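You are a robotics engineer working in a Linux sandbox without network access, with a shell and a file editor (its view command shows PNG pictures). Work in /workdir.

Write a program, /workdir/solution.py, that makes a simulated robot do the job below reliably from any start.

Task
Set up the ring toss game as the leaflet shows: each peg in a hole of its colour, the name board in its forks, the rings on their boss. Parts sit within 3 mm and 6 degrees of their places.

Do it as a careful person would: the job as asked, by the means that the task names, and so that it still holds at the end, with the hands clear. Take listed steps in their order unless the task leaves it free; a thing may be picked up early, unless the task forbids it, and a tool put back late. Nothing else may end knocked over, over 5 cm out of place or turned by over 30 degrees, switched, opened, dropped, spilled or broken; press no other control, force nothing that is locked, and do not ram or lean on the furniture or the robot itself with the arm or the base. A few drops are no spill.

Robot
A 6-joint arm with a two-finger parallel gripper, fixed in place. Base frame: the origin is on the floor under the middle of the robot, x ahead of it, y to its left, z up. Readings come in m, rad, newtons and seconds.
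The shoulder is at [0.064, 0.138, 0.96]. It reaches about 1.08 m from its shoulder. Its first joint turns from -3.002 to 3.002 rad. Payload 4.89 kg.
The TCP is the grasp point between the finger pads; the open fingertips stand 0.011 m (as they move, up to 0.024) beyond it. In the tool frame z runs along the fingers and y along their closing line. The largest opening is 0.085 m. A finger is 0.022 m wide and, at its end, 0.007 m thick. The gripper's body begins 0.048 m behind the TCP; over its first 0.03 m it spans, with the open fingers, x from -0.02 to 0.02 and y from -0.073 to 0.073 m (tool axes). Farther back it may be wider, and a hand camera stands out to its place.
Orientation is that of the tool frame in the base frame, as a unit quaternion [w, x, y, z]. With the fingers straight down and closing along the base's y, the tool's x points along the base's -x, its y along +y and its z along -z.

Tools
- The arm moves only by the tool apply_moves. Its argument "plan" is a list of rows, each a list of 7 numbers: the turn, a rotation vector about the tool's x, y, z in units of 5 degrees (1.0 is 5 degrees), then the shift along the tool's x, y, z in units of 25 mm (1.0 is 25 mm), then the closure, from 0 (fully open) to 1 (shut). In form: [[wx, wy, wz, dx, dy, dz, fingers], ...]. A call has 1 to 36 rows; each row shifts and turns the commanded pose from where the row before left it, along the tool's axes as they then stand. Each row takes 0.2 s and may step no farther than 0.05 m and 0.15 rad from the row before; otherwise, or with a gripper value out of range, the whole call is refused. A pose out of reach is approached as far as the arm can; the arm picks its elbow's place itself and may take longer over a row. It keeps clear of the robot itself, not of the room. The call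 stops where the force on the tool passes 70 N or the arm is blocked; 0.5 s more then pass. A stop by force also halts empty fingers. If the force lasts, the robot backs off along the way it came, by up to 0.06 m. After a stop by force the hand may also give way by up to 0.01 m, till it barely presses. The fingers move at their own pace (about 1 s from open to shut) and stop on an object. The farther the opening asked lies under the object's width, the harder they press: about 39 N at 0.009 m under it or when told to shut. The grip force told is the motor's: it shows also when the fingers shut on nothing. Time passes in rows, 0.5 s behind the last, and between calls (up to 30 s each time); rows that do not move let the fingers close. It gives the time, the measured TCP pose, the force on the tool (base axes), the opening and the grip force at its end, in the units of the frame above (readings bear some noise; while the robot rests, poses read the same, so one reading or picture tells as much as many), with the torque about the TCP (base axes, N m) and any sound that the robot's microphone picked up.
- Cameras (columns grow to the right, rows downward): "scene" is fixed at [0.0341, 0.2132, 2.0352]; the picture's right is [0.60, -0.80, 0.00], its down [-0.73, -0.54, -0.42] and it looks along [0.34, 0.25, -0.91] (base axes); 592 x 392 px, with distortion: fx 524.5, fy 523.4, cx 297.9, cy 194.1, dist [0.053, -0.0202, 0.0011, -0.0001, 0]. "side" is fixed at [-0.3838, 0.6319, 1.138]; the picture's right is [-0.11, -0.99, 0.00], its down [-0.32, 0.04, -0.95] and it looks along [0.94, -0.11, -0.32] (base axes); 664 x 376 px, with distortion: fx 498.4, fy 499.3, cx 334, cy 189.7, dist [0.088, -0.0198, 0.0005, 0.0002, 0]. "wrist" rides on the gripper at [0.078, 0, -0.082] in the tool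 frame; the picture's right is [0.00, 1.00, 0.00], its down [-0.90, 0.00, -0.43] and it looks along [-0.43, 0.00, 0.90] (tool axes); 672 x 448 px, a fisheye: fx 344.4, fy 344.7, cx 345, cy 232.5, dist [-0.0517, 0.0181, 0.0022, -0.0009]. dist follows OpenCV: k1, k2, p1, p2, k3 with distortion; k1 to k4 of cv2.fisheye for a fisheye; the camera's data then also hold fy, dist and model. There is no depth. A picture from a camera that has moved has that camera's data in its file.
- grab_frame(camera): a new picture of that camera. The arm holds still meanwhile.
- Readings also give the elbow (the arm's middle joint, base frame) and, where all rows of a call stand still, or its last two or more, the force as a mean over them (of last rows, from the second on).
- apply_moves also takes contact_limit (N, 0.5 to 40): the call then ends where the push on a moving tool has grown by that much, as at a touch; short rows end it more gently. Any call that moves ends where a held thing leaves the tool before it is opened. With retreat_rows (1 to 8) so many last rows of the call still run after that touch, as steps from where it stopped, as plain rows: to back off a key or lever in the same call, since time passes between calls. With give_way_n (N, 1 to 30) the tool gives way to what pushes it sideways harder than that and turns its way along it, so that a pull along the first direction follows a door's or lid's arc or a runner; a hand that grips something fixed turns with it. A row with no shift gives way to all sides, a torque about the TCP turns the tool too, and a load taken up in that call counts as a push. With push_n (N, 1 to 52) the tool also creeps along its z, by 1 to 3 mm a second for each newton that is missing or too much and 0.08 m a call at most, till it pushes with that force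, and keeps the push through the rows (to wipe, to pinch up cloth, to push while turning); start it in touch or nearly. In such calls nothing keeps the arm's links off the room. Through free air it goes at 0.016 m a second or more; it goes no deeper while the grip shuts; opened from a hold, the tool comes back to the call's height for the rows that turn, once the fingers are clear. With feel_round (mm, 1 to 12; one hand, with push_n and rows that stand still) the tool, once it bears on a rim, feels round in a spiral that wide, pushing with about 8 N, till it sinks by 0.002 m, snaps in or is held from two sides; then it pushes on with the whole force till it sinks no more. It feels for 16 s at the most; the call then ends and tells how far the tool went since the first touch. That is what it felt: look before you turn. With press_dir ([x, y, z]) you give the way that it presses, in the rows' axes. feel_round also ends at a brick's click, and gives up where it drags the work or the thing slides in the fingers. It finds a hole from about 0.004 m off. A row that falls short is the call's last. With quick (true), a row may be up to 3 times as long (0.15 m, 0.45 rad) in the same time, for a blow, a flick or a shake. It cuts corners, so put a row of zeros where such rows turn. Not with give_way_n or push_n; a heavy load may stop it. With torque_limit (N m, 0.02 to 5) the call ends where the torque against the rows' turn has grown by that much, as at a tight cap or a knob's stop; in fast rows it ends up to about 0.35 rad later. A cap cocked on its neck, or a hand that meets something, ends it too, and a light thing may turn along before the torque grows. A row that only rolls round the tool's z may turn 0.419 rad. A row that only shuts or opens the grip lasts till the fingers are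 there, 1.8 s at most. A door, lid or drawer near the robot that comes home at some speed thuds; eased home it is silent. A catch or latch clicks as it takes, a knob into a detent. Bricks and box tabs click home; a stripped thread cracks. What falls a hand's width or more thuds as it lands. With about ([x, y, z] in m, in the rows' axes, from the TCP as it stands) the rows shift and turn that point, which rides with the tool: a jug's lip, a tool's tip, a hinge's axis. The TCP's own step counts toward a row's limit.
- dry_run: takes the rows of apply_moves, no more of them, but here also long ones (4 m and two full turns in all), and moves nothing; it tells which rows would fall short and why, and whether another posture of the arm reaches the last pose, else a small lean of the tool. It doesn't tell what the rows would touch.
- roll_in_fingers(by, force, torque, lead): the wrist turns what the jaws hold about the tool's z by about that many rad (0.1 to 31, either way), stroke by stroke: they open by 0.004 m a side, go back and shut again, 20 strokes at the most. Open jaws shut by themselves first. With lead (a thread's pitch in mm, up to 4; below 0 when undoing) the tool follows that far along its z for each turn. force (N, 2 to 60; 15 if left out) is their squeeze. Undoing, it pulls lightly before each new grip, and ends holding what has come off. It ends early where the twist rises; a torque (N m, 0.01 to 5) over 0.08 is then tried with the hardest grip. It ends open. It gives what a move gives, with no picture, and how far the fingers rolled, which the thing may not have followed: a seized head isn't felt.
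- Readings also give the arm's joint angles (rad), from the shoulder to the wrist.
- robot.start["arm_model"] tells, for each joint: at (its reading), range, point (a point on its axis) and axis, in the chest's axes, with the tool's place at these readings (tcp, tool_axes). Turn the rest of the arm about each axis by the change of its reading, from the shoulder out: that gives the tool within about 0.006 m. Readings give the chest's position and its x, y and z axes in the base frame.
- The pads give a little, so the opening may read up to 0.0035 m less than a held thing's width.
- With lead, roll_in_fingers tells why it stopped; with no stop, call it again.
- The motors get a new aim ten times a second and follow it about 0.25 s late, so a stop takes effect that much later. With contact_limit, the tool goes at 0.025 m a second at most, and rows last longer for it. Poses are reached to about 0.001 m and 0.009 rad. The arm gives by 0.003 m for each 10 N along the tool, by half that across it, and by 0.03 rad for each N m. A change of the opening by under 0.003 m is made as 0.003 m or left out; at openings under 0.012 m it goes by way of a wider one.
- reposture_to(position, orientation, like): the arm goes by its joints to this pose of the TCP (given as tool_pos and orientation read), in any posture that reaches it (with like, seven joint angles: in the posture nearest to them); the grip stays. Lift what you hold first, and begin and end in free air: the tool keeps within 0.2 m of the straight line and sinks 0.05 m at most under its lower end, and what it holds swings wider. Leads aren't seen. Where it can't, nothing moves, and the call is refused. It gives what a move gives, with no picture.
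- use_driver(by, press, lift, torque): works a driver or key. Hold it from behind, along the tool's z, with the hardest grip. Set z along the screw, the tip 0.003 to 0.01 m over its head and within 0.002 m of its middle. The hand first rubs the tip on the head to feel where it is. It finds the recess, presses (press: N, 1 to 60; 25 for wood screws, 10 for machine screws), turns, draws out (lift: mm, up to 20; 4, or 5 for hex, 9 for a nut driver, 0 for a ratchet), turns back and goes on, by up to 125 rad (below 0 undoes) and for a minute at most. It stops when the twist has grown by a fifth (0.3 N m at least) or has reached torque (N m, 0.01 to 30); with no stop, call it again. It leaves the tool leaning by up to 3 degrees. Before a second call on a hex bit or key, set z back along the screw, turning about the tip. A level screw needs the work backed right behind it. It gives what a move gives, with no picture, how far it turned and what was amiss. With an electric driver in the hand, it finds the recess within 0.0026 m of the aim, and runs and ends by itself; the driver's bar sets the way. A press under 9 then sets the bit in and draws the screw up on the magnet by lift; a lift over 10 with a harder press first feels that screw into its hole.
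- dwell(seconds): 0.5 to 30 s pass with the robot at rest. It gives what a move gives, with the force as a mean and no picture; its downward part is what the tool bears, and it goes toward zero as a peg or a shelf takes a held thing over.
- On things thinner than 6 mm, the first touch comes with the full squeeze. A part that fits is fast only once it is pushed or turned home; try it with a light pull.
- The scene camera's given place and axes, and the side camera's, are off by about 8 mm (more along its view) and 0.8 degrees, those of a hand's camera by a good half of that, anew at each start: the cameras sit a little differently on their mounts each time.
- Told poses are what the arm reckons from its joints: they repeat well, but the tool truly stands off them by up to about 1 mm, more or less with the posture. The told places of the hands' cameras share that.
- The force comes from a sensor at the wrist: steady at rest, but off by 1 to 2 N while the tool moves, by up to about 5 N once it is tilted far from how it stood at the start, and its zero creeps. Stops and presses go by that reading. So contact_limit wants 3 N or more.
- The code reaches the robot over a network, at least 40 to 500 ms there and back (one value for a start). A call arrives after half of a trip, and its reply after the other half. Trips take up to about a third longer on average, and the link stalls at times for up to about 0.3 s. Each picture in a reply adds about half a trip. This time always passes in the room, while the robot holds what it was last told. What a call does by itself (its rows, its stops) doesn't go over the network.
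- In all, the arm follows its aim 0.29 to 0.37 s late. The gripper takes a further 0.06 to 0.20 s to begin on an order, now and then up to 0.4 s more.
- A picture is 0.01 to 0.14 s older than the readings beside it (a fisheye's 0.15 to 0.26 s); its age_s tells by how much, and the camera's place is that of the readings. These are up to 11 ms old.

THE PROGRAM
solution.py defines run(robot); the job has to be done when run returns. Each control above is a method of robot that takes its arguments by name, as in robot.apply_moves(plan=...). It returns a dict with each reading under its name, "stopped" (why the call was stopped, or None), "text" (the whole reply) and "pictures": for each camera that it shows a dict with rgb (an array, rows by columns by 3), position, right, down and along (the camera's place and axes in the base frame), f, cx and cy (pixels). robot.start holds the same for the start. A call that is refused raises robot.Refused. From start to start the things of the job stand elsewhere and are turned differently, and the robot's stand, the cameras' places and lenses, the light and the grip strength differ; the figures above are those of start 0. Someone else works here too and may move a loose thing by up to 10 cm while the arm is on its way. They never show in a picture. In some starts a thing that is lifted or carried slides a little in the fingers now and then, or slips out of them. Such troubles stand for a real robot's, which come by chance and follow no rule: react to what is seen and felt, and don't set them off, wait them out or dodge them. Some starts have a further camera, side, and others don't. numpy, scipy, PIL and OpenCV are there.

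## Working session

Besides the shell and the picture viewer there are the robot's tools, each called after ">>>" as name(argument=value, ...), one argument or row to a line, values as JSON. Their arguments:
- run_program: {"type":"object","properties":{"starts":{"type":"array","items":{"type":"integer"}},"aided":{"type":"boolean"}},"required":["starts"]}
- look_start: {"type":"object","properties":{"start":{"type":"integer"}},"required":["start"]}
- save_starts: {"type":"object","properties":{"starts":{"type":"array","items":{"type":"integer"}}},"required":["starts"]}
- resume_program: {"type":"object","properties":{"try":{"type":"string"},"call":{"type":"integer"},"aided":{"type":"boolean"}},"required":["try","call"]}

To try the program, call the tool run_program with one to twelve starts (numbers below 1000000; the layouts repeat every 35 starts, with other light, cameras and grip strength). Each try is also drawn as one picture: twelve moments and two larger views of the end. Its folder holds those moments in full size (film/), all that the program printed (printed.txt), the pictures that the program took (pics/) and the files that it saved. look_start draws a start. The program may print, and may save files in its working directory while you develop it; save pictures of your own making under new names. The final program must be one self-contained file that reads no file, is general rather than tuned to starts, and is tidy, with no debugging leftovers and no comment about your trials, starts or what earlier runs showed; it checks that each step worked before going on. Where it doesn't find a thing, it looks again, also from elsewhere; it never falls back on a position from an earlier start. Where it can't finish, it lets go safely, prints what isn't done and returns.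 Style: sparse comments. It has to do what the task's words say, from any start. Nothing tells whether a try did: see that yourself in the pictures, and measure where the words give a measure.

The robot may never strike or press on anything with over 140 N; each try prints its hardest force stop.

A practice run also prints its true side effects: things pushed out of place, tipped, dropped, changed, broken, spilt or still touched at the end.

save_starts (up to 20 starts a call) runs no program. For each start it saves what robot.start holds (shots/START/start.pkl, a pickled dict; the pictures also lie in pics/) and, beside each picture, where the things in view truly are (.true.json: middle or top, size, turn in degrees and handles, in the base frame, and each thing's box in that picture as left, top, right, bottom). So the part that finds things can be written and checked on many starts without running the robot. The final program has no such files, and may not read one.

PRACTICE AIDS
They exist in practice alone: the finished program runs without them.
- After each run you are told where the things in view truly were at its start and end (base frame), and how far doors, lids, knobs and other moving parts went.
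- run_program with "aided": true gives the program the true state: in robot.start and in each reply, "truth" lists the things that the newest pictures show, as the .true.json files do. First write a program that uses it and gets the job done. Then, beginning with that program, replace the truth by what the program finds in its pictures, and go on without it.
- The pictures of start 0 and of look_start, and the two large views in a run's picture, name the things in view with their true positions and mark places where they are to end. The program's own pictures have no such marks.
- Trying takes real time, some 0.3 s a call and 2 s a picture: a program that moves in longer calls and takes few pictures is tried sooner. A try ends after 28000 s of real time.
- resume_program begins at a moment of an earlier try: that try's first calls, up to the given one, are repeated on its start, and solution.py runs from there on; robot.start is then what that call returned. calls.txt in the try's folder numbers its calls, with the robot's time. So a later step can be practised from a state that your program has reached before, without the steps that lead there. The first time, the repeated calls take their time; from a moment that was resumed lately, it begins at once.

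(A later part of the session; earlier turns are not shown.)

```bash
cd /workdir && cat src/b2_view.py src/b4_find.py
```

```text
# ---------------------------------------------------------------- pictures

def ramp(x, a, b):
    return np.clip((x - a) / (b - a), 0, 1)


# hues (degrees), least saturation across them, most saturation, least value, channel mix for edges
PAINTS = {"red": ((-20, 14), (0.42, 0.55), 2, 0.1, (1, -1, 0)),
          "orange": ((15, 36), (0.66, 0.56), 2, 0.5, (1, -0.3, -0.7)),
          "yellow": ((33, 64), (0.74, 0.38), 2, 0.25, (0.3, 0.7, -1)),
          "green": ((62, 180), (0.36, 0.25, 0.15, 0.15, 0.25), 2, 0.07, (-1, 1, 0)),
          "blue": ((195, 255), (0.28, 0.28), 2, 0.08, (-1, 0, 1)),
          "white": ((-70, 310), (-1, -1), 0.25, 0.3, (-0.7, 0, 1)),
          "brown": ((12, 33), (0.2, 0.2), 0.72, 0.1, (0.5, -1, 0))}
VIVID = ("red", "orange", "yellow", "green", "blue")


class View:
    def __init__(self, picture, mount=None, hand=(), tint=1.0):
        self.rgb = np.array(picture["rgb"], np.float32)
        self.rgb[..., 1] = np.interp(self.rgb[..., 1], (0, 220, 255), (0, 220 * tint, 255))
        self.told = frame(picture["position"], np.c_[picture["right"], picture["down"], picture["along"]])
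        self.focal = np.array([picture["f"], picture.get("fy", picture["f"])])
        self.middle = np.array([picture["cx"], picture["cy"]])
        self.k = np.r_[picture.get("dist", ()), np.zeros(5)]
        self.fisheye = picture.get("model") == "fisheye"
        self.hand = list(hand)
        self.maps = {}
        self.remount(np.eye(4) if mount is None else mount)

    def remount(self, mount):
        self.pose = self.told @ mount
        self.eye = self.pose[:3, 3]

    def seen_from(self, T):
        """The same picture with its camera given in the frame T, and nothing taken as hidden."""
        view = copy.copy(self)
        view.told, view.hand = invert(T) @ self.pose, []
        view.remount(np.eye(4))
        return view

    def project(self, points):
        q, k = (points - self.eye) @ self.pose[:3, :3], self.k
        r = np.hypot(q[..., 0], q[..., 1]) + 1e-12
        if self.fisheye:
            t = np.minimum(np.arctan2(r, q[..., 2]), 1.5)
            s = t * t
            xy = q[..., :2] * (t * (1 + s * (k[0] + s * (k[1] + s * (k[2] + s * k[3])))) / r)[..., None]
        else:
            depth = np.maximum(q[..., 2], r / 1.2)
            x, y = q[..., 0] / depth, q[..., 1] / depth
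            s = x * x + y * y
            g = 1 + s * (k[0] + s * (k[1] + s * k[4]))
            xy = np.stack([x * g + 2 * k[2] * x * y + k[3] * (s + 2 * x * x),
                           y * g + k[2] * (s + 2 * y * y) + 2 * k[3] * x * y], -1)
        return xy * self.focal + self.middle

    def rays(self, pixels):
        xy = (np.asarray(pixels, float) - self.middle) / self.focal
        if self.fisheye:
            xy = cv2.fisheye.undistortPoints(xy[:, None], np.eye(3), self.k[:4])
        else:
            xy = cv2.undistortPoints(xy[:, None], np.eye(3), self.k[:5])
        return unit(np.c_[xy[:, 0], np.ones(len(xy))]) @ self.pose[:3, :3].T

    def inside(self, pixels, border=4):
        height, width = self.rgb.shape[:2]
        u, v = pixels[..., 0], pixels[..., 1]
        ok = (u > border) & (v > border) & (u < width - 1 - border) & (v < height - 1 - border)
        return ok & (np.linalg.norm((pixels - self.middle) / self.focal, axis=-1) < 0.93)

    def sees(self, points, others=(), colour=None):
        """Whether each point is in plain view, and not seen against something else of its colour."""
        ok = self.inside(self.project(points))
        depths = np.linalg.norm(points - self.eye, axis=1)
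        rays = (points - self.eye) / depths[:, None]
        for solids, margin in ((self.hand, 1.5 * MM), (others, -0.5 * MM)):
            for solid in solids:
                middle = solid.centre[:3, 3] - self.eye
                near = ok & (middle @ middle - (rays @ middle) ** 2 < (solid.radius + 3 * MM) ** 2)
                if near.any():
                    alike = colour is not None and solid.colour == colour
                    entry = solid.entry(self.eye, rays[near], 1.5 * MM if alike else margin)
                    ok[near] = np.isinf(entry) if alike else entry > depths[near]
        return ok

    @staticmethod
    def sample(image, pixels):
        flat = pixels.reshape(-1, 2).astype(np.float32)
        if not len(flat):
            return np.zeros(pixels.shape[:-1] + image.shape[2:])
        padded = np.vstack([flat, np.zeros((-len(flat) % 512, 2), np.float32)]).reshape(-1, 512, 2)
        out = cv2.remap(image, padded, None, cv2.INTER_LINEAR).reshape((-1,) + image.shape[2:])
        return out[:len(flat)].reshape(pixels.shape[:-1] + image.shape[2:])

    def map(self, kind, colour=None):
        if (kind, colour) not in self.maps:
            self.maps[kind, colour] = getattr(self, "make_" + kind)(colour).astype(np.float32)
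        return self.maps[kind, colour]

    def make_hsv(self, _):
        return cv2.cvtColor(cv2.GaussianBlur(self.rgb, (0, 0), 0.7) / 255, cv2.COLOR_RGB2HSV)

    def make_paint(self, colour):
        """From 0 to 1, how surely each pixel has this colour."""
        hue, saturation, value = cv2.split(self.map("hsv"))
        (low, high), least, most, darkest, _ = PAINTS[colour]
        hue = (hue + 60) % 360 - 60
        palest = np.interp(hue, np.linspace(low, high, len(least)), least)
        vividness = np.minimum(saturation - palest, most - saturation)
        return (ramp(np.minimum(hue - low, high - hue), -2.5, 2.5) * ramp(vividness, -0.06, 0.06)
                * ramp(value, 0.75 * darkest, 1.25 * darkest))

    def make_contrast(self, colour):
        return cv2.GaussianBlur(self.rgb @ np.array(PAINTS[colour][4], np.float32), (0, 0), 0.6)

    def make_patch(self, colour):
        """The pixels of this colour, with highlights, print and the forks' dark slots filled in."""
        mask = (self.map("paint", colour) > 0.5).astype(np.uint8)
        narrow, wide = (cv2.morphologyEx(mask, cv2.MORPH_CLOSE, np.ones((size, size)))
                        for size in ({"green": 15, "white": 9}.get(colour, 3), 9))
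        return narrow | wide & (self.map("hsv")[..., 2] > 0.7)

    def make_depth(self, colour):
        """How many pixels deep each pixel lies in a patch of this colour."""
        return cv2.distanceTransform(self.map("patch", colour).astype(np.uint8), cv2.DIST_L2, 5)

    def make_painted(self, _):
        return cv2.dilate(np.max([self.map("paint", colour) for colour in VIVID], 0), np.ones((3, 3)))


# ---------------------------------------------------------------- finding the rack, tray, leaflet and name board

def border_contrast(views, face, colour, poses):
    """From 0 to 1 for each pose, how well the face's border parts this colour from what lies round it."""
    inside, outside = (np.einsum("nij,pj->npi", poses[:, :3, :3], np.vstack([face.border(d * MM) for d in insets]))
                       + poses[:, None, :3, 3] for insets in ((3, 9), (-6, -16)))
    total, count = np.zeros(len(poses)), np.full(len(poses), 0.5 * inside.shape[1] * len(views))
    for view in views:
        a, b = view.project(inside), view.project(outside)
        seen = view.sees(inside.reshape(-1, 3)).reshape(a.shape[:2]) & view.inside(b)
        seen &= view.sample(view.map("painted"), b) < 0.5
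        step = view.sample(view.map("contrast", colour), a) - view.sample(view.map("contrast", colour), b)
        total += (seen * np.clip(step / 15, 0, 1) * view.sample(view.map("paint", colour), a)).sum(1)
        count += seen.sum(1)
    return total / count


def hunt(views, face, colour, guess, spread, count=2000):
    """The pose with the best border contrast, within a spread of shifts and turns along level axes."""
    random, spread = np.random.default_rng(0), np.array(spread, float)
    middle = shift(*(guess @ face.centre)[:3, 3]) @ turn(z=heading(guess))

    def moved(motions):
        steps = np.tile(np.eye(4), (len(motions), 1, 1))
        steps[:, :3, :3], steps[:, :3, 3] = Rotation.from_rotvec(motions[:, 3:]).as_matrix(), motions[:, :3]
        return middle @ steps @ invert(middle) @ guess

    motions = random.uniform(-1, 1, (count, 6)) * spread
    for scale in (0.2, 0.1, 0.06, 0.035, 0.02, 0.01):
        best = motions[np.argsort(-border_contrast(views, face, colour, moved(motions)))[:25]]
        motions = np.vstack([best, np.repeat(best, 12, 0) + random.normal(size=(300, 6)) * spread * scale])
    return moved(best)[0]


def print_share(views, T, others):
    """How much of the name board's face shows the red of its lettering, in the view that shows most."""
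    shares = [0.0]
    for view in views:
        side = np.sign(carry(invert(T), view.eye)[1])
        points = carry(T, np.array(list(itertools.product(range(-60, 61, 3), [4 * side], range(15, 54, 3)))) * MM)
        seen = view.sees(points, others)
        if seen.sum() > 100 and side * unit(view.eye - points.mean(0)) @ T[:3, 1] > 0.15:
            rgb = view.sample(view.rgb, view.project(points[seen]))
            shares.append(np.mean(rgb @ (1, -2, 1) > 0.07 * rgb.sum(1) + 5))
    return max(shares)


def sign_contrast(views, T):
    return border_contrast(views, aspect(SIGN, T, T[:3, 3] + UP).face, "white", T[None])[0]


def best_sign(views, guess, table, others):
    """The name board's pose near the guess, whether it stands, hangs askew or has toppled."""
    level = shift(*carry(guess, (0, 0, 0.03))[:2], table) @ turn(z=heading(guess))
    side, top = SIGN_SIDES[0].face, SIGN.core[0]
    standing = hunt(views, SIGN.face, "white", lift(level, 0.03), (0.1, 0.06, 0.035, 0, 0.4, 0.2), 8000)
    lying = hunt(views, side, "white", lift(level, 0.02) @ invert(side.centre), (0.1, 0.07, 0.02, 0.8, 0.2, 0.4), 8000)
    ways = []
    for T in (guess, standing, lying, lying @ side.centre @ turn(z=np.pi) @ invert(side.centre)):
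        T = fit(views, SIGN, T, FREE, others, (8, 5, 3, 2))
        if abs(T[2, 2]) > 0.7:
            T = T @ turn(z=np.pi * (T[:3, 0] @ guess[:3, 0] < 0))
            pitch = -np.arcsin(T[2, 0]) * (abs(T[2, 0]) > 0.04)
            T = shift(*carry(T, top)) @ turn(z=heading(T)) @ turn(y=pitch) @ shift(*-top)
            T = fit(views, SIGN, T, UPRIGHT, others, (3, 2))
        ways.append(T)
    return max(ways, key=lambda T: quality(views, SIGN, T, others) + sign_contrast(views, T))


# ---------------------------------------------------------------- finding pegs, forks and rings

def solidity(views, shape, points, others):
    """From 0 to 1, how well each point fits the inside of such a part in all views."""
    yes, count = np.zeros(len(points)), np.full(len(points), 0.7)
    for view in views:
        pixels = view.project(points)
        radius = shape.girth * view.focal[0] / np.linalg.norm(points - view.eye, axis=1)
        depth = np.minimum(view.sample(view.map("depth", shape.colour), pixels) / (0.8 * radius), 1)
        covered = (depth == 0) & (view.sample(view.map("painted"), pixels) > 0.5)
        tells = view.sees(points, others, shape.colour) & ~covered
        yes += tells * depth
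        count += tells * np.where(depth > 0, 1, 2)
    return yes / count


def seeds(views, shape, spot, others):
    """Points round a spot on the table that may lie inside a part of this shape."""
    points = [np.zeros((0, 3))]
    heights = spot[2] + np.arange(shape.girth, 0.1, 3 * MM)
    for view in views:
        depth = view.map("depth", shape.colour)
        v, u = np.nonzero((depth > 2) & (depth >= cv2.dilate(depth, np.ones((3, 3))) - 0.6))
        if len(u):
            rays = view.rays(np.c_[u, v][::len(u) // 1200 + 1])
            rays = rays[rays[:, 2] < -0.35]
            points.append((view.eye + rays * ((heights[:, None] - view.eye[2]) / rays[:, 2])[..., None]).reshape(-1, 3))
    points = np.vstack(points)
    points = points[np.linalg.norm((points - spot)[:, :2], axis=1) < 0.2]
    points = points[np.unique(np.rint(points / (3 * MM)), axis=0, return_index=True)[1]]
    rating = solidity(views, shape, points, others)
    order = np.argsort(-rating)[:2000]
    return points[order[rating[order] > 0.4]]


def attitudes(shape):
    around = np.radians(np.arange(0, 360, 15))
    if shape is RING:
        return [turn(z=a) @ turn(x=x, y=y) for a in around for x, y in ((0, 0), (0.35, 0), (-0.35, 0), (0, 0.35))]
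    return [np.eye(4)] + [turn(z=a) @ turn(y=np.radians(t)) for t in (20, 40, 55, 72, 90) for a in around]


def guesses(views, shape, spot, others):
    """Rough poses of parts that the views show and the others don't explain, the likeliest first."""
    points, turns = seeds(views, shape, spot, others), attitudes(shape)
    if not len(points):
        return
    cores = points[:, None, None] + [carry(R, shape.core - shape.core[0]) for R in turns]
    keys = np.rint(cores.reshape(-1, 3) / (2 * MM)).astype(np.int64) @ (1, 1 << 20, 1 << 40)
    cells, index = np.unique(keys, return_index=True, return_inverse=True)[1:]
    values = solidity(views, shape, cores.reshape(-1, 3)[cells], others)[index].reshape(cores.shape[:3])
    rating = (2 * values.mean(2) + values.min(2)) / 3 * (cores[..., 2].min(2) > spot[2] + 2 * MM)
    rating[:, 0] *= 1.08
    while rating.max() > 0.25:
        i, j = np.unravel_index(rating.argmax(), rating.shape)
        T = shift(*points[i]) @ turns[j] @ shift(*-shape.core[0])
        yield T
        rating[(shape.solids[0].at(T).gap(cores.reshape(-1, 3)).reshape(values.shape) < 3 * MM).all(2)] = 0


def tenon_evidence(views, shape, T, others):
    """How clearly the views show both sides of a tenon of bare wood where this pose has it."""
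    total, count = 0.25, 1.0
    axis = carry(T, [(0, 0, z * MM) for z in (2, 4, 6, 8)])
    for view in views:
        if view.sees(axis, others + shape.at(T)[:1]).all():
            side = unit(np.cross(T[:3, 2], axis[1] - view.eye))
            pixels = view.project(axis[:, None] + np.array([-8, -7, -3, -2, 2, 3, 7, 8])[:, None] * MM * side)
            grey = np.log(view.sample(view.rgb, pixels).mean((0, 2)) + 10)
            out_a, in_a, in_b, out_b = grey.reshape(4, 2).mean(1)
            bare = 1 - view.sample(view.map("paint", shape.colour), pixels[:, 2:6]).mean()
            total += bare ** 2 * np.clip(min(abs(in_a - out_a), abs(in_b - out_b)) / 0.15, 0, 1)
            count += 1
    return total / count


def slot_evidence(views, T, others):
    """How much the fork's slot differs from both prongs beside it."""
    total, count = 0.0, 1.0
    for view, side in itertools.product(views, (1, -1)):
        points = carry(T, np.array(list(itertools.product([10 * side], (0, -8, 8), (56, 61, 66)))) * MM)
        facing = side * unit(view.eye - points[1]) @ T[:3, 0]
        if facing > 0.2 and view.sees(points, others).all():
            slot, *prongs = np.log(view.sample(view.rgb, view.project(points)).reshape(3, 3, 3).mean(1) + 10)
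            total += facing * np.clip(np.abs(prongs - slot).max(1).min() / 0.3, 0, 1)
            count += facing
    return total / count


def merit(views, shape, T, others):
    value = quality(views, shape, T, others, 0.6)
    if not shape.length:
        return value
    tenon = tenon_evidence(views, shape, T, others) if lean(T) > 0.5 else 0.5
    if shape is FORK:
        return value + 0.4 * tenon + 0.3 * slot_evidence(views, T, others)
    return value + 0.2 * tenon + 0.1 * T[2, 2]


def flipped(shape, T):
    return T @ shift(z=TENON + shape.length) @ turn(x=np.pi)


def squared(shape, T):
    """The pose set on end or lying level where it nearly is; a round part's y-axis is made level."""
    pivot, axis = shape.core.mean(0) * (0, 0, 1), T[:3, 2]
    if abs(axis[2]) > np.cos(0.09):
        return shift(*carry(T, pivot)) @ turn(z=heading(T)) @ turn(x=np.pi * (axis[2] < 0)) @ shift(*-pivot)
    flat = abs(axis[2]) < 0.12
    axis = unit(axis * (1, 1, not flat))
    y = unit(np.cross(UP, axis))
    out = frame(carry(T, pivot), np.c_[np.cross(y, axis), y, axis]) @ shift(*-pivot)
    if shape is FORK:
        roll = heading(invert(out) @ T)
        out = out @ turn(z=roll - wrap(roll, np.pi / 2) * (flat or abs(wrap(roll, np.pi / 2)) < 0.15))
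    return out


def refine(views, shape, T, others):
    for reaches in ((6, 3), (3,)):
        T = squared(shape, fit(views, shape, T, FREE, others, reaches))
    return fit(views, shape, T, UPRIGHT, others, (2,))


def best_variant(views, shape, T, others):
    """Tries the ways round that look alike from afar."""
    ways = [T]
    if shape is FORK or shape.length and lean(T) > 0.5:
        ways.append(flipped(shape, T))
    if shape.length and 0.09 < lean(T) < 0.8:
        ways.append(shift(*carry(T, shape.core[0]) - shape.core[0]))
    if shape is FORK:
        count = 4 if abs(T[2, 2]) > 0.7 else 2
        ways = [way @ turn(z=i * np.pi / count) for way in ways for i in range(count)]
    ways = [refine(views, shape, way, others) for way in ways]
    return max(ways, key=lambda way: merit(views, shape, way, others))


def across_disc(views, shape, centre, others):
    """The pose of a peg that lies across a disc of its own colour, going by the paint round the disc, or None."""
    cells = np.array(list(itertools.product(range(-60, 61), range(-60, 61), [0]))) * MM
    points = cells + centre + shape.girth * UP
    votes = np.zeros(len(points))
    for view in views:
        painted = view.sample(view.map("patch", shape.colour), view.project(points))
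        votes += view.sees(points, others, shape.colour) * (2 * painted - 1) / len(views)
    ways = []
    for yaw in np.arange(24) * np.pi / 24:
        T = turn(z=yaw) @ turn(y=np.pi / 2) @ shift(*-shape.core[0])
        footprint = (shape.solids[0].at(T).gap(cells) < -MM).reshape(121, 121)
        area = cv2.filter2D(votes.reshape(121, 121), -1, footprint * 1.0, borderType=cv2.BORDER_CONSTANT).ravel()
        area *= np.linalg.norm(cells, axis=1) < 25 * MM
        if area.max() > 8:
            T = shift(*points[area.argmax()]) @ T
            ways += [fit(views, shape, way, SLIDING, others, (4, 3, 2)) for way in (T, flipped(shape, T))]
    best = max(ways, key=lambda way: merit(views, shape, way, others), default=None)
    return best if ways and quality(views, shape, best, others) > 0.4 else None


def painted_share(views, points, colour, others):
    """How many looks at the points show this colour, and how many show no paint at all."""
    yes = no = 0.0
    for view in views:
        pixels = view.project(points[view.sees(points, others, colour)])
        values = view.sample(view.map("patch", colour), pixels)
        yes, no = yes + values.sum(), no + ((1 - values) * (view.sample(view.map("painted"), pixels) < 0.5)).sum()
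    return yes, no


def backed_by(views, shape, T, others):
    expected, backed = agreement(views, shape, T, others)
    yes, no = painted_share(views, carry(T, aspect(shape, T, T[:3, 3] + UP).core), shape.colour, others)
    showing = (backed > np.maximum(0.35 * expected, 8)).sum()
    return backed.sum() > 0.5 * expected.sum() and showing >= min(2, len(views)) and yes >= 1.5 * no


def silhouette(view, pieces):
    mask = np.zeros(view.rgb.shape[:2], np.uint8)
    for vertices in pieces:
        cv2.fillConvexPoly(mask, cv2.convexHull(np.rint(view.project(vertices)).astype(np.int32)), 1)
    return mask


def in_hand(view, shape, tool, held, others):
    """The part's pose in the tool frame, after it may have slid down or swung between the pads."""
    alike = [s.corners() for s in others if s.colour == shape.colour and view.sees(s.centre[None, :3, 3])[0]]
    patch, lit = view.map("patch", shape.colour), ramp(view.map("hsv")[..., 2], 0.15, 0.3)
    votes = (patch * (1 - silhouette(view, alike)) - (1 - patch) * lit) * (shape is not SIGN)
    view = view.seen_from(tool)
    aside = shift(y=np.clip((fit([view], shape, held, (1,), (), (5, 3)) - held)[1, 3], -MM, MM))

    def measure(T):
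        mask = silhouette(view, [carry(aside @ T, vertices) for _, vertices in shape.pieces])
        (expected,), (backed,) = agreement([view], shape, aside @ T, (), 1.5)
        return np.array([(mask * votes).sum(), backed - 0.35 * expected]), np.array([mask.sum(), expected])

    def rate(T):
        return (measure(T)[0] / scale).sum()

    scale = measure(held)[1] + 1
    down = unit(-tool[2, :3] * (1, 0, 1) + (0, 0, 0.01))
    slid = max((shift(*down * s * MM) @ held for s in np.arange(-6, 44, 1.5)), key=rate)
    if rate(slid) < rate(held) + 0.17:
        slid = held
    pivot = shift(z=finger_reach(2 * shape.girth) - 12 * MM)
    swings = (pivot @ turn(y=a) @ invert(pivot) @ T for T in (slid, held) for a in np.arange(-0.9, 0.92, 0.04))
    swung = max(swings, key=rate)
    outlined = quality([view], shape, aside @ swung, (), 1.5) > 0.17
    return swung if outlined and rate(swung) > rate(slid) + 0.25 else slid
```

```bash
cd /workdir && cat src/b5_world.py src/c_arm.py
```

```text
# ---------------------------------------------------------------- what is where

class Thing:
    def __init__(self, shape, pose):
        self.shape, self.pose = shape, pose

    @property
    def middle(self):
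        return carry(self.pose, self.shape.solids[0].centre[:3, 3])


class World:
    def __init__(self, board):
        self.fixtures = {BOARD: board, LEAFLET: board @ BEHIND_BOARD}
        self.located = set()
        self.parts = []
        self.last_seen = board[:3, 3]

    @property
    def board(self):
        return self.fixtures[BOARD]

    @property
    def table(self):
        return self.board[2, 3]

    def solids(self, *skip):
        things = [part for part in self.parts if part not in skip]
        things += [Thing(shape, pose) for shape, pose in self.fixtures.items() if shape not in skip]
        return [TABLE.at(self.board)] + [solid for thing in things for solid in thing.shape.at(thing.pose)]

    def sits_at(self, part, place):
        error = invert(self.board @ place) @ part.pose
        turned = part.shape in (FORK, SIGN) and abs(wrap(heading(error), np.pi)) > 0.12
        return np.hypot(*error[:2, 3]) < 5 * MM and abs(error[2, 3]) < 3.5 * MM and lean(error) < 0.1 and not turned

    def placed(self, part):
        return any(self.sits_at(part, place) for place in part.shape.places)

    def of(self, shape):
        return [part for part in self.parts if part.shape is shape]

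    def missing(self):
        return sum(len(shape.places) for shape in STEPS) - len(self.parts)

    def on_board(self, part):
        return (np.abs(carry(invert(self.board), part.middle))[:2] < BOARD.solids[0].half[:2]).all()

    def vacancies(self, shape):
        return [self.board @ place for place in shape.places
                if not any(self.sits_at(part, place) for part in self.of(shape))]

    def due(self, shape):
        """The vacant places that can be filled now."""
        if shape is SIGN and self.vacancies(FORK):
            return []
        return self.vacancies(shape)[:1 if shape is RING else None]

    def blockers(self, shape, T, room=2 * MM):
        """The loose parts that are in the way of a part of this shape at this pose."""
        skin, loose = carry(T, shape.skin), [part for part in self.parts if not self.placed(part)]
        return [part for part in loose if gaps(skin, part.shape.at(part.pose)).min() < room]

    def neighbour(self, part):
        """The placed peg or name board of another kind that is closest to the part, if one is close."""
        skin = carry(part.pose, part.shape.skin)
        apart = {other: gaps(skin, other.shape.at(other.pose), 0.1).min() for other in self.parts
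                 if other.shape not in (FORK, RING, part.shape) and self.placed(other)}
        return min((other for other in apart if apart[other] < 0.05), key=apart.get, default=None)

    def settled(self, shape, T, others):
        """The pose raised or lowered a little onto what is under it; None where it floats or sinks in."""
        skin = carry(T, shape.skin)
        body = skin[shape.skin[:, 2] > TENON - MM] if shape.length else skin
        if 0.01 < abs(T[2, 2]) < np.cos(0.1):
            return T if gaps(body, others).min() > -4 * MM and gaps(skin, others).min() < 4 * MM else None
        for points in (body, skin) if lean(T) < 0.1 else (skin,):
            down = np.tile(-UP, (len(points), 1))
            drops = np.min([solid.entry(points + 6 * MM * UP, down) for solid in others], 0) - 6 * MM
            drop = drops[drops > -5 * MM].min(initial=1)
            if abs(drop) < 5 * MM and np.mean(drops < -5 * MM) < 0.2:
                return lift(T, -drop)
        return None

    def move_board(self, pose):
        motion = pose @ invert(self.board)
        for part in [part for part in self.parts if self.placed(part)]:
            part.pose = motion @ part.pose
        self.fixtures[BOARD] = pose

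    def track_board(self, views, closely):
        """Follows the board; tells whether it had been moved."""
        others = self.solids(BOARD) + BOARD.at(self.board)[1:3]
        expected, backed = agreement(views, BOARD, self.board, others, 2.5)
        moved, T = backed.sum() < 0.3 * expected.sum(), self.board
        if expected.sum() < 100 or not (moved or closely):
            return False
        if moved:
            score, T = max((search_board(v, [self.table], T[:2, 3], 0.35) for v in views), key=lambda found: found[0])
            if score < 1.5:
                return False
            T, others = fit(views, BOARD, T, SLIDING, (), (12, 6), 0.01), ()
        T = fit(views, BOARD, T, SLIDING, others, (4, 2), 30)
        if quality(views, BOARD, T, others) < 0.4:
            return False
        self.move_board(T)
        return moved

    def track_fixture(self, shape, views, spot):
        others, face = self.solids(shape)[1:], shape.solids[0]

        def rating(T):
            expected, backed = agreement(views, shape, T, others, 2.5)
            yes, no = painted_share(views, carry(T, face.border(7 * MM)), shape.colour, others)
            return min((backed.sum() + 20) / (expected.sum() + 50), (yes + 2) / (yes + no + 4)), expected.sum()

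        guess = self.fixtures.get(shape, shift(*spot[:2], self.table) @ turn(z=heading(self.board)))
        views = [v for v in views if face.at(guess).gap(v.eye[None])[0] < 0.4]
        if not views or face.at(guess).gap(spot[None])[0] > 0.2:
            return
        before, evidence = rating(guess) if shape in self.located else (0, np.inf)
        if before > 0.45 or evidence < 200:
            return
        T = hunt(views, face, shape.colour, guess, (0.13, 0.13, 0, 0, 0, 0.35))
        T = fit(views, shape, T, SLIDING, others, (8, 4, 2))
        after, evidence = rating(T)
        overlap = -BOARD.solids[0].at(self.board).gap(carry(lift(T, BOARD_TOP / 2), shape.skin)).min()
        if after > max(0.5, before + 0.15) and evidence > 200 and overlap < 10 * MM:
            self.fixtures[shape] = T
            self.located.add(shape)

    def locate_leaflet(self, views):
        """Against a bright table its border is faint, and shows only in many views taken together."""
        face = LEAFLET.solids[0]
        T = hunt(views, face, LEAFLET.colour, self.board @ BEHIND_BOARD, (0.16, 0.06, 0, 0, 0, 0.25))
        if border_contrast(views, face, LEAFLET.colour, T[None])[0] > 0.12:
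            self.fixtures[LEAFLET] = T
            self.located.add(LEAFLET)

    def fitted(self, views, shape, guess, others):
        """The pose near the guess that the views back, or None."""
        views = views_of(views, carry(guess, shape.core[0]))
        if len(views) < 2:
            return None
        if shape is SIGN:
            T = best_sign(views, guess, self.table, others)
            expected = distance(T, guess) < 0.06 and lean(T) < 0.8
            least = 0.36 if print_share(views, T, others) > 0.12 else 0.42 if expected else np.inf
            return T if sign_contrast(views, T) > least and backed_by(views, SIGN, T, others) else None
        T = best_variant(views, shape, guess, others)
        return self.settled(shape, T, others) if backed_by(views, shape, T, others) else None

    def find(self, views, shape, spot):
        others, found = self.solids(), []
        if shape is SIGN:
            rough = [self.fixtures[base] @ place for base, place in ((BOARD, SIGN.places[0]), (TRAY, CLIPS))
                     if base in self.fixtures] + [shift(*spot) @ turn(z=heading(self.board))]
        else:
            rough = itertools.islice(guesses(views, shape, np.r_[spot[:2], self.table], others), 6)
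            rough = itertools.chain(rough, self.due(RING) if shape is RING else ())
        for guess in rough:
            T = self.fitted(views, shape, guess, others)
            if T is not None:
                found.append((sign_contrast(views, T) if shape is SIGN else quality(views, shape, T, others), T))
                if found[-1][0] > 0.75:
                    break
        if found:
            return max(found, key=lambda entry: entry[0])[1]
        for hole in self.vacancies(shape) if shape in PEGS.values() else ():
            centre = hole[:3, 3] + TENON * UP
            near = views_of(views, centre)
            if len(near) > 1 and (T := across_disc(near, shape, centre, others)) is not None:
                return T
        return None

    def refit(self, views, part):
        others = self.solids(part)
        expected, backed = (values.sum() for values in agreement(views, part.shape, part.pose, others))
        before = backed / (expected + 10)
        # A fork that stands on its prongs has much the same outline as one in its hole.
        bare_fork = part.shape is FORK and not any(map(self.placed, self.of(SIGN)))
        if self.placed(part) and before > 0.55 and not bare_fork:
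            return
        T = self.fitted(views, part.shape, part.pose, others)
        if T is None:
            post_in_sight = part.shape.length and len(views_of(views, part.middle)) > 1
            if self.placed(part):
                lost = post_in_sight and part.shape is not FORK and expected > 20 and before < 0.1
            else:
                lost = post_in_sight and expected > 60 and before < 0.25
            if lost or expected > 200 and before < 0.2:
                self.forget(part)
        elif not self.placed(part) or bare_fork and T[2, 2] < 0:
            part.pose = T
        elif quality(views, part.shape, T, others) > before + 0.25:
            part.pose = T

    def gone(self, views, part):
        """Whether the part's colour is missing; glare may bleach a placed part, which then keeps its outline."""
        core, others = aspect(part.shape, part.pose, part.middle + UP).core, self.solids(part)
        yes, no = painted_share(views, carry(part.pose, core), part.shape.colour, others)
        missing = no > yes and no >= 3 and len(views) > 1
        return missing and not (self.placed(part) and quality(views, part.shape, part.pose, others) > 0.18)

    def forget(self, part):
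        self.parts.remove(part)
        self.last_seen = part.middle

    def update(self, views, spot, radius):
        """Brings what lies round the spot in line with the views."""
        self.track_board(views, np.linalg.norm((spot - self.board[:3, 3])[:2]) < 0.12)
        for shape in (RACK, TRAY, LEAFLET):
            self.track_fixture(shape, views, spot)
        for part in list(self.parts):
            if self.gone(views_of(views, part.middle), part):
                self.forget(part)
        for shape in STEPS:
            while len(self.of(shape)) < len(shape.places) and (T := self.find(views, shape, spot)) is not None:
                self.parts.append(Thing(shape, T))
        for part in list(self.parts):
            if np.linalg.norm((part.middle - spot)[:2]) < radius:
                self.refit(views, part)


def views_of(views, point):
    return [v for v in views if np.linalg.norm(v.eye - point) < 0.45 and v.sees(point[None])[0]]


# ---------------------------------------------------------------- arm

class Trouble(Exception):
    pass


def sideways(tools):
    """Whether one finger is under the other. The wrist is then flipped, as it would else hang under the hand."""
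    return np.abs(tools[..., 2, 1]) > 0.98


class Kinematics:
    def __init__(self, start):
        model = start["arm_model"]
        self.joints = [i for i, axis in enumerate(model["axis"]) if np.any(axis)]
        chest = frame(start["chest position"], np.array(start["chest axes"]).T)
        self.rest = np.array(model["at"])[self.joints]
        self.range = np.array(model["range"])[self.joints]
        self.points = carry(chest, np.array(model["point"])[self.joints])
        self.axes = unit(np.array(model["axis"])[self.joints] @ chest[:3, :3].T)
        self.tool = chest @ frame(model["tcp"], np.array(model["tool_axes"]).T)

    def forward(self, q):
        T, points, axes = np.eye(4), [], []
        for point, axis, angle in zip(self.points, self.axes, q - self.rest):
            points.append(carry(T, point))
            axes.append(T[:3, :3] @ axis)
            T = T @ shift(*point) @ turn(*axis * angle) @ shift(*-point)
        return T @ self.tool, np.array(points), np.array(axes)

    def solve(self, goal, slack=0.0):
        """Joint angles for a tool pose, or None."""
        q, flip = self.rest.copy(), -1 if sideways(goal) else 1
        q[3:5] -= (flip < 0) * np.array([0.5, 2 * q[4]])
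        here, there = self.tool[:2, 3] - self.points[0, :2], goal[:2, 3] - self.points[0, :2]
        q[0] += np.angle(complex(*there) / complex(*here))
        T = self.forward(q)[0]
        M = T[:3, :3].T @ goal[:3, :3]
        q[5] += np.arctan2(M[1, 0] - M[0, 1], M[0, 0] + M[1, 1])
        for _ in range(25):
            T, points, axes = self.forward(q)
            error = np.r_[goal[:3, 3] - T[:3, 3], rotvec(goal @ invert(T))]
            if np.linalg.norm(error) < 2e-4:
                q[5] = wrap(q[5])
                margin = np.minimum(q - self.range[:, 0], self.range[:, 1] - q) + slack
                fine = margin.min() > 0.16 and margin[2] > 0.3 and flip * np.sin(q[4]) + slack > 0.35
                return q if fine else None
            J = np.vstack([np.cross(axes, T[:3, 3] - points).T, axes.T])
            step = np.linalg.solve(J.T @ J + 1e-4 * np.eye(6), J.T @ error)
            q += step * min(1.0, 0.5 / np.abs(step).max())
        return None

    def spheres(self, q):
        """Centres of the spheres that cover the forearm and the wrist."""
        T, p, axes = self.forward(q)
        hub = carry(T, [0, 0, -0.242])
        knee = hub + axes[4] * ((p[3] - hub) @ axes[4])
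        t = np.linspace(0, 1, 5)[:, None]
        links = [(p[2], p[3]), (p[3], knee), (knee, hub), (hub, p[5])]
        return np.vstack([a + t * (b - a) for a, b in links])


class Arm:
    FULL_OPENING = 0.0855

    def __init__(self, robot):
        self.robot = robot
        self.reading = robot.start
        self.model = Kinematics(robot.start)
        self.closure = float(np.clip(1 - self.width / self.FULL_OPENING, 0, 1))
        self.aim = self.pose
        self.settled = 1

    @property
    def pose(self):
        w, x, y, z = self.reading["orientation"]
        return frame(self.reading["tool_pos"], Rotation.from_quat([x, y, z, w]).as_matrix())

    @property
    def width(self):
        return self.reading["gripper_width"]

    @property
    def load(self):
        return -self.reading.get("mean force", self.reading["wrist_force"])[2]

    def send(self, rows, **options):
        self.reading = self.robot.apply_moves(plan=[[float(v) for v in row] for row in rows], **options)
        return self.reading["stopped"]

    def resync(self):
        self.aim, self.settled = self.pose, 1

    def follow(self, path, step=0.04, **options):
        """Goes through the poses in straight lines; tells why it was stopped, if it was."""
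        rows, T = [], self.aim
        for goal in path:
            for pose in between(T, goal, step, min(0.13, 6 * step)):
                move, T = invert(T) @ pose, pose
                rows.append([*np.degrees(rotvec(move)) / 5, *move[:3, 3] / 0.025, self.closure])
        rows += [[0] * 6 + [self.closure]] * 2
        for first in range(0, len(rows), 36):
            stopped = self.send(rows[first:first + 36], **options)
            if stopped:
                self.resync()
                return stopped
        # Rows count from the commanded pose, which is never told; it is the mean of where the tool ends up.
        error = invert(T) @ self.pose
        if distance(T, self.pose) > 2.5 * MM or np.linalg.norm(rotvec(error)) > 0.025:
            self.resync()
        else:
            self.settled += 1
            gain = max(1 / self.settled, 0.15)
            self.aim = T @ shift(*gain * error[:3, 3]) @ turn(*gain * rotvec(error))
        return None

    def swing(self, start, goal, bow=0.0):
        """Close poses on a line, bowed towards the robot, that turn the hand the way its joints allow."""
        a, b = self.model.solve(start, slack=0.2), self.model.solve(goal, slack=0.2)
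        if a is None:
            a = np.array(self.reading["joint angles"])[self.model.joints]
        if b is None:
            return []
        count = int(max(np.linalg.norm(b[3:] - a[3:]) / 0.13, (distance(start, goal) + 2 * bow) / 0.025)) + 1
        path = [start]
        for t in np.arange(1, count) / count:
            point = start[:3, 3] + t * (goal[:3, 3] - start[:3, 3])
            point += bow * np.sin(np.pi * t) * unit((self.model.points[0] - point) * (1, 1, 0))
            path.append(frame(point, self.model.forward(a + t * (b - a))[0][:3, :3]))
        return path + [goal]

    def reposture(self, goal):
        """Goes to the pose by its joints, in short steps, none of which ends with the wrist straight."""
        like = np.array(self.reading["joint angles"], float)
        steps = np.linspace(like[self.model.joints], self.model.solve(goal, slack=0.2), 11)[1:]
        for q in steps[np.abs(steps[:, 4]) > 0.12]:
            like[self.model.joints], T = q, self.model.forward(q)[0]
            orientation = np.roll(Rotation.from_matrix(T[:3, :3]).as_quat(), 1)
            self.reading = self.robot.reposture_to(position=T[:3, 3].tolist(), orientation=orientation.tolist(),
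                                                   like=like.tolist())
            self.resync()

    def grip(self, opening):
        closure = float(np.clip(1 - opening / self.FULL_OPENING, 0, 1))
        if abs(closure - self.closure) > 0.01:
            self.closure = closure
            self.send([[0] * 6 + [closure]])

    def pressing(self, force):
        return {"push_n": force, "press_dir": (-self.pose[2, :3]).tolist()}

    def feel_round(self):
        self.send([[0] * 6 + [self.closure]] * 3, feel_round=6, **self.pressing(9))
        self.resync()
```

```bash
cd /workdir && cat src/e_job.py
```

```text
# ---------------------------------------------------------------- the job

class Job:
    def __init__(self, robot):
        self.robot, self.arm = robot, Arm(robot)
        self.mount, self.tint = np.eye(4), 1.0
        self.world = self.planner = None
        self.held = self.grasp = None
        self.doubted = np.zeros(3)
        self.searched = False
        self.obstacle = None

    # ---- looking

    def snap(self):
        picture = self.robot.grab_frame(camera="wrist")["pictures"]["wrist"]
        return View(picture, self.mount, [s.at(self.arm.pose) for s in finger_solids(self.arm.width)], self.tint)

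    def views(self, spot, count, reach=0.2):
        views = []
        for tool in self.planner.viewpoints(spot, count, self.arm.aim, reach):
            self.hover(tool, 0)
            if distance(tool, self.arm.aim) > 5 * MM:
                self.move([tool])
            views.append(self.snap())
        return views

    def look(self, spot, count, radius):
        views = self.views(spot, count, 0.2 + radius / 2)
        self.world.update(views, spot, radius)
        return views

    def spot_board(self):
        """The board's rough pose, from any camera."""
        pictures, home = dict(self.robot.start["pictures"]), self.arm.aim
        for angle in (0, 0.5, 1.0, 1.5, -0.5, -1.0, -1.5):
            if angle:
                self.arm.follow(self.arm.swing(self.arm.aim, turn(z=angle) @ home))
                pictures = {name: self.robot.grab_frame(camera=name)["pictures"][name] for name in pictures}
            found = []
            for view in map(View, pictures.values()):
                heights = [z for z in view.eye[2] - np.geomspace(0.15, 1.7, 45) if 0.55 < z < 0.95]
                found.append(search_board(view, heights, (0.3, 0.3 * np.sign(angle + 0.1)), 0.8))
            score, board = max(found, key=lambda entry: entry[0])
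            if score > 3.3:
                return board
        raise Trouble("the board is nowhere to be seen")

    def locate_board(self):
        """Finds the board closely, and with it the wrist camera's seat and colour cast; gives the views."""
        board = self.spot_board()
        for count, reach in ((1, 0.4), (6, 0.25), (6, 0.25), (6, 0.28)):
            self.world = World(board)
            self.planner = Planner(self.arm.model, self.world)
            sightings = []
            for view in self.views(carry(board, (-0.035, -0.01, BOARD_TOP)), count, reach):
                heights = board[2, 3] + np.arange(-0.07, 0.08, 0.02) * (1 if count == 1 else 0.3)
                score, rough = search_board(view, heights, board[:2, 3], 0.33)
                if score > 2.5:
                    rough = fit([view], BOARD, rough, FREE, (), (10, 5, 2), 0.01)
                    sightings.append(Edges(view, BOARD, rough, 2))
                    board = shift(*rough[:3, 3]) @ turn(z=heading(rough))
            if len(sightings) > 3:
                mount, fine, error = calibrate(sightings, board)
                say("calibration", len(sightings), error, mount[:3, 3] / MM, fine[:3, 3] / MM)
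                if error < 0.8:
                    views = [edges.view for edges in sightings]
                    self.mount, self.world.fixtures[BOARD] = mount, fine
                    self.tint = paper_tint(views, fine @ BEHIND_BOARD)
                    return views
        raise Trouble("the board can't be made out")

    def search(self, done):
        """Looks over the table, nearest spots first, till done() holds."""
        near = self.world.last_seen
        grid = [(x, y) for x in (-0.28, 0.3) for y in (0.04, -0.17, 0.25)]
        grid += [(0, 0), (0, -0.2), (-0.52, 0.15), (-0.52, -0.1), (0.55, 0.15), (0.55, -0.1)]
        spots = sorted(carry(self.world.board, [(x, y, 0.03) for x, y in grid]), key=lambda s: np.linalg.norm(s - near))
        for spot in [np.r_[near[:2], self.world.table + 0.03], *spots]:
            self.look(spot, 4, 0.2)
            say("search", [len(self.world.of(s)) for s in STEPS])
            if done():
                return True
        return False

    def survey(self):
        views = self.locate_board()
        for x in (0.3, -0.28):
            views += self.look(carry(self.world.board, (x, 0.04, 0.03)), 4, 0.2)
        if LEAFLET not in self.world.located:
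            self.world.locate_leaflet(views)
        if not {RACK, TRAY} <= self.world.located:
            self.search(lambda: {RACK, TRAY} <= self.world.located)

    # ---- moving

    def move(self, path, step=0.04, **options):
        stopped = self.arm.follow(path, step, **options)
        self.check_grip()
        say(*["stopped", stopped[:120]] if stopped and "as much as was asked" not in stopped else [])
        if stopped and not options:
            raise Trouble("the arm was stopped")
        return stopped

    def check_grip(self):
        if self.held and self.arm.width < self.grasp.width - 4 * MM:
            name, self.held = self.held.shape.name, None
            self.world.last_seen, self.searched = self.arm.pose[:3, 3], False
            raise Trouble(f"a {name} slipped out of the fingers")

    def hover(self, goal, rise):
        """Goes by the lowest clear way to a point over the goal, at least rise above it."""
        if sideways(goal) != sideways(self.arm.aim):
            self.flip_wrist(goal)
        start, skin = self.arm.aim, hand_skin(round(self.arm.width, 3))
        if self.held:
            skin = np.vstack([skin, carry(invert(self.grasp.pose), self.held.shape.skin)])
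        floors = [0] if self.held and self.world.missing() == 1 else [HEADROOM, 0]
        for floor, bow in itertools.product(floors, (0, 0.05, 0.1, 0.2)):
            line = self.arm.swing(start, lift(goal, rise), bow)
            if path := line and self.planner.arch(line, skin, self.world.table + floor):
                break
        else:
            raise Trouble("there is no clear way")
        if path[0][2, 3] > start[2, 3] + MM:
            self.move(path[:1], 0.025)
        if not np.allclose(path[0], path[-1], atol=1e-4):
            self.move(path[1:], 0.03 if self.held else 0.045)

    def flip_wrist(self, goal):
        board = self.world.board
        down = hand_down(carry(board, (-0.035, -0.05, 0.3)), heading(board) - np.pi / 2)
        level = at_height(goal if sideways(goal) else self.arm.aim, down[2, 3]) @ shift(z=-0.08)
        self.hover(down if sideways(goal) else level, 0)
        self.arm.reposture(level if sideways(goal) else down)
        say("  flipped", self.arm.reading["stopped"], np.array(self.arm.reading["joint angles"]), self.arm.width / MM)
        self.check_grip()

    def lower(self, goal, past=0.0, force=4):
        """Feels its way down to the goal, or a little past it; tells how far above the goal it ended."""
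        self.move([at_height(goal, self.arm.aim[2, 3])], 0.01)
        for _ in range(4):
            before = self.arm.pose[2, 3]
            stopped = self.move([lift(goal, -past)], 0.004, contact_limit=force)
            height = self.arm.pose[2, 3] - goal[2, 3]
            if not stopped or height < 2 * MM or before - self.arm.pose[2, 3] < MM:
                break
        return height

    def rise(self, height):
        self.move([lift(self.arm.aim, height)], 0.007)

    # ---- handling

    def confirm(self, part):
        """Checks that the part is still where it was seen."""
        view = self.snap()
        tolerance = 0.6 / np.linalg.norm(view.eye - part.middle)
        (expected,), (backed,) = agreement([view], part.shape, part.pose, self.world.solids(part), tolerance)
        say("  confirm", expected, backed / (expected + 1))
        if expected > 20 and backed < 0.3 * expected and np.linalg.norm(part.middle - self.doubted) > 2 * MM:
            self.doubted = part.middle
            raise Trouble(f"a {part.shape.name} was moved")

    def drag(self, part, tool, move):
        say("drag", part.shape.name, move / MM)
        self.hover(tool, 0.03)
        self.arm.grip(0)
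        self.confirm(part)
        height = self.lower(tool, 5 * MM)
        say("  pressed", height / MM, self.arm.reading["wrist_force"])
        if height < 4.5 * MM:
            self.move([self.arm.aim, shift(*move) @ self.arm.aim], 0.003, contact_limit=15, **self.arm.pressing(5))
            self.arm.resync()
            say("  dragged", self.arm.reading["wrist_force"])
            part.pose = shift(*(self.arm.pose - tool)[:2, 3]) @ part.pose
        self.rise(0.03)

    def take(self, part, grasp, stance):
        say("take", part.shape.name, grasp.width / MM, stance.opening / MM, np.degrees(lean(part.pose)), np.degrees(np.pi - lean(stance.tool)), grasp.cost, stance.cost)
        self.hover(stance.tool, 0.03)
        self.arm.grip(stance.opening)
        idle = self.arm.load
        self.confirm(part)
        self.planner.failed.append(stance.tool)
        if self.lower(stance.tool) > 2.5 * MM:
            raise Trouble(f"something is in the way of a {part.shape.name}")
        self.confirm(part)
        self.arm.grip(0)
        width, pose = self.arm.width, stance.part
        if abs(width - grasp.width) > 4.5 * MM:
            self.arm.grip(stance.opening)
            raise Trouble(f"the fingers missed a {part.shape.name}")
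        if part.shape is FORK and grasp.width < 0.03 and (width > 21 * MM) != (grasp.width > 21 * MM):
            pose = pose @ turn(z=np.pi / 2)
        # The pads centre the part and square it to themselves.
        error = invert(stance.tool) @ self.arm.pose
        planned = invert(pose) @ stance.tool
        self.grasp = Grasp(planned @ shift(error[0, 3], 0, error[2, 3]) @ turn(y=rotvec(error)[1]), width, 0)
        self.held = part
        self.world.parts.remove(part)
        self.rise(0.025)
        say("  load", self.arm.load - idle)
        if self.arm.load > idle + 2.5:
            self.rise(-0.025)
            self.release(stance.opening, pose)
            raise Trouble(f"a {part.shape.name} sticks where it stands")
        self.planner.failed.pop()

    def inspect(self):
        """Looks at how the part sits in the fingers; gives the picture."""
        view, tool, shape = self.snap(), self.arm.pose, self.held.shape
        before = invert(self.grasp.pose)
        held = before if shape is RING else in_hand(view, shape, tool, before, self.world.solids())
        say(*["  in hand", (held - before)[:3, 3] / MM, np.degrees(rotvec(held @ invert(before))[1])] * int(distance(held, before) > 1e-4))
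        self.grasp.pose = invert(held)
        view.hand += shape.at(tool @ held)
        return view

    def aim_at(self, stance):
        """Brings the part over the stance's target; the target, or None if it has to be chosen anew."""
        world, target = self.world, stance.part
        self.hover(target @ self.grasp.pose, 0.055)
        view, board = self.inspect(), world.board
        if world.track_board([view], stance.kind == "place"):
            return None
        if stance.kind == "place":
            target = world.board @ invert(board) @ target
        clear = self.planner.crowding(target @ self.grasp.pose, self.grasp.width, world.solids(), [], -2 * MM)
        return target if clear else None

    def seat(self, target, kind):
        """Lowers the held part onto its target; tells whether it is in far enough to be let go."""
        shape = self.held.shape
        slack = 3 * MM if kind == "slots" else {SIGN: 10, RING: 6}.get(shape, 9) * MM
        height = self.lower(target @ self.grasp.pose, 0 if kind == "slots" or shape is RING else 6 * MM)
        say("  touch", kind, height / MM)
        if kind == "rest" or abs(height) < 2 * MM:
            return True
        if height > slack:
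            height = self.work_in(target, slack)
        if height < slack and shape.length:
            self.press_home(target @ self.grasp.pose)
        return height < slack

    def work_in(self, target, slack):
        """Looks at a part that stopped short and feels for its hole; tells how far above the target it then is."""
        shape = self.held.shape
        self.inspect()
        height = (self.arm.pose - target @ self.grasp.pose)[2, 3]
        if height > 30 * MM:
            self.obstacle = self.world.last_seen = target[:3, 3]
            raise Trouble(f"something is in the way of a {shape.name}")
        if slack < height < 20 * MM and shape.length:
            self.arm.feel_round()
            self.check_grip()
            height = (self.arm.pose - target @ self.grasp.pose)[2, 3]
            say("  felt", height / MM, (self.arm.pose - target @ self.grasp.pose)[:2, 3] / MM)
            self.inspect()
            if height < -6 * MM or lean(self.arm.pose @ invert(self.grasp.pose)) > 0.35:
                raise Trouble(f"a {shape.name} turned in the fingers")
        return height

    def press_home(self, goal):
        """A tenon that is let go short of home may spring out. Going halfway back to the goal eases its cant."""
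        error = (self.arm.pose - goal)[:3, 3]
        self.lower(shift(*error[:2] / 2, min(error[2], 0)) @ goal, 6 * MM, 10)

    def put(self):
        part = self.held
        self.hover(self.arm.aim, 0)
        self.inspect()
        for x, y in ((0, 0), (0, 0), (2, 0), (-2, 0), (0, 2), (0, -2), (3, 2), (-3, -2)):
            stance = self.planner.put(part, self.grasp)
            say("put", stance.kind, np.degrees(np.pi - lean(stance.tool)), stance.cost)
            target = self.aim_at(stance)
            if target is None:
                continue
            if self.seat(shift(*self.world.board[:3, :2] @ (x * MM, y * MM)) @ target, stance.kind):
                self.release(stance.opening, target)
                return
            self.rise(0.025)
        self.obstacle = stance.part[:3, 3]
        raise Trouble(f"a {part.shape.name} won't go in")

    def release(self, opening, pose):
        part, self.held = self.held, None
        part.pose = pose
        self.world.parts.append(part)
        self.arm.grip(opening)
        if part.shape is RING and self.world.placed(part):
            self.centre(part, opening)
        if sideways(self.arm.aim):
            self.move([self.arm.aim @ shift(z=-0.03)], 0.003, contact_limit=8)
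        self.rise(0.03)

    def centre(self, ring, opening):
        """A ring has some play on the boss; one that ends to one side is gripped again and set right."""
        tool = at_height(ring.pose @ self.grasp.pose, self.arm.aim[2, 3])
        others = self.world.solids(*self.world.of(RING))
        for _ in range(3):
            views = [self.snap()]
            fits = [fit(views, RING, shift(*offset) @ ring.pose, (0, 1), others)
                    for offset in itertools.product((0, -2 * MM, 2 * MM), repeat=2)]
            error = (max(fits, key=lambda T: quality(views, RING, T, others)) - ring.pose)[:3, 3]
            say("  centred", error @ tool[:3, :3] / MM, error / MM, ring.pose[:3, 3] / MM, DEBUG.rings())
            if not 1.6 * MM < np.linalg.norm(error) < 5 * MM:
                return
            along = unit(tool[:3, 0] * (1, 1, 0))
            self.move([shift(*along * (error @ along)) @ tool], 0.003)
            self.arm.grip(0)
            self.rise(3 * MM)
            self.lower(tool)
            self.arm.grip(opening)

    def recover(self):
        """Sets down what is still held, as gently as can be, and lifts the hand."""
        if self.held:
            try:
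                stance = self.planner.stance(self.planner.rests(self.held), self.grasp, self.world.solids())
                if stance:
                    self.hover(stance.tool, 0.03)
                self.lower(stance.tool if stance else at_height(self.arm.aim, self.world.table), 6 * MM)
                self.release(self.grasp.width + 0.012, self.arm.pose @ invert(self.grasp.pose))
            except Trouble:
                self.held = None
        if self.arm.width < 0.012:
            self.arm.grip(0.012)
        if self.arm.aim[2, 3] < self.world.table + HEADROOM:
            self.arm.follow([lift(self.arm.aim, 0.03)], 0.007)

    # ---- the leaflet's steps

    def fetch(self, part):
        known = len(self.world.parts)
        self.look(part.middle, 2 if lean(part.pose) < 0.1 else 4, 0.02)
        if part in self.world.parts and not self.world.placed(part) and len(self.world.parts) >= known:
            if plan := self.planner.pick(part):
                self.take(part, *plan)
                self.put()
            elif plan := self.planner.drag(part):
                self.drag(part, *plan)
            else:
                self.make_room(part)

    def make_room(self, part):
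        """Sets aside the nearest part that hems in a fallen one; that step is then due again."""
        neighbour = self.planner.aside = self.world.neighbour(part)
        try:
            if not (plan := neighbour and self.planner.pick(neighbour)):
                raise Trouble(f"there is no room to grip a {part.shape.name}")
            print(f"Setting a {neighbour.shape.name} aside to reach a {part.shape.name}.")
            self.take(neighbour, *plan)
            self.put()
        finally:
            self.planner.aside = None

    def step(self, shape):
        world, tries = self.world, collections.Counter()

        def loose():
            return [part for part in world.of(shape) if not world.placed(part)]

        def awkwardness(part):
            return tries[part] // 2 + lean(part.pose) - 2 * world.on_board(part) + np.linalg.norm(part.middle)

        for _ in range(3 * len(shape.places) + 12):
            try:
                if self.obstacle is not None:
                    spot, self.obstacle = self.obstacle + 0.03 * UP, None
                    self.look(spot, 4, 0.14)
                elif world.missing() and not self.searched:
                    self.searched = not self.search(lambda: not world.missing())
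                elif not world.vacancies(shape):
                    self.look(carry(world.board, np.mean(shape.places, 0)[:3, 3] + 0.03 * UP), 3, 0.14)
                    if not world.vacancies(shape):
                        return
                elif not world.due(shape):
                    return
                elif loose():
                    blockers = [part for T in world.due(shape) for part in world.blockers(shape, T) if tries[part] < 3]
                    part = min(blockers or loose(), key=awkwardness)
                    tries[part] += 1
                    if tries[part] > 8:
                        return
                    self.fetch(part)
                elif not self.search(lambda: loose() or not world.vacancies(shape)):
                    print(f"A {shape.name} is nowhere to be seen.")
                    return
            except (Trouble, self.robot.Refused) as trouble:
                print(f"Trying again: {trouble}.")
                self.recover()

    def work(self):
        self.survey()
        say("survey", [len(self.world.of(s)) for s in STEPS], [k.name for k in self.world.located])
        failures = collections.Counter()
        for _ in range(4 * len(STEPS)):
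            due = [shape for shape in STEPS if self.world.due(shape) and failures[shape] < 4]
            if not due:
                return
            shape = min(due, key=lambda shape: failures[shape] // 2)
            self.step(shape)
            failures[shape] += bool(self.world.due(shape))
            if self.world.due(shape) or not self.undone():
                self.look(self.world.board[:3, 3] + 0.05 * UP, 4, 0.2)

    def undone(self):
        return [shape.name for shape in STEPS if not self.world or self.world.vacancies(shape)]


def run(robot):
    job = Job(robot)
    DEBUG.start(job)
    try:
        job.work()
    except (Trouble, robot.Refused) as trouble:
        print(f"Stopping: {trouble}.")
        if job.world:
            job.recover()
    print("Not done: " + ", ".join(job.undone()) + "." if job.undone() else "The game is set up.")
    DEBUG.end()
```

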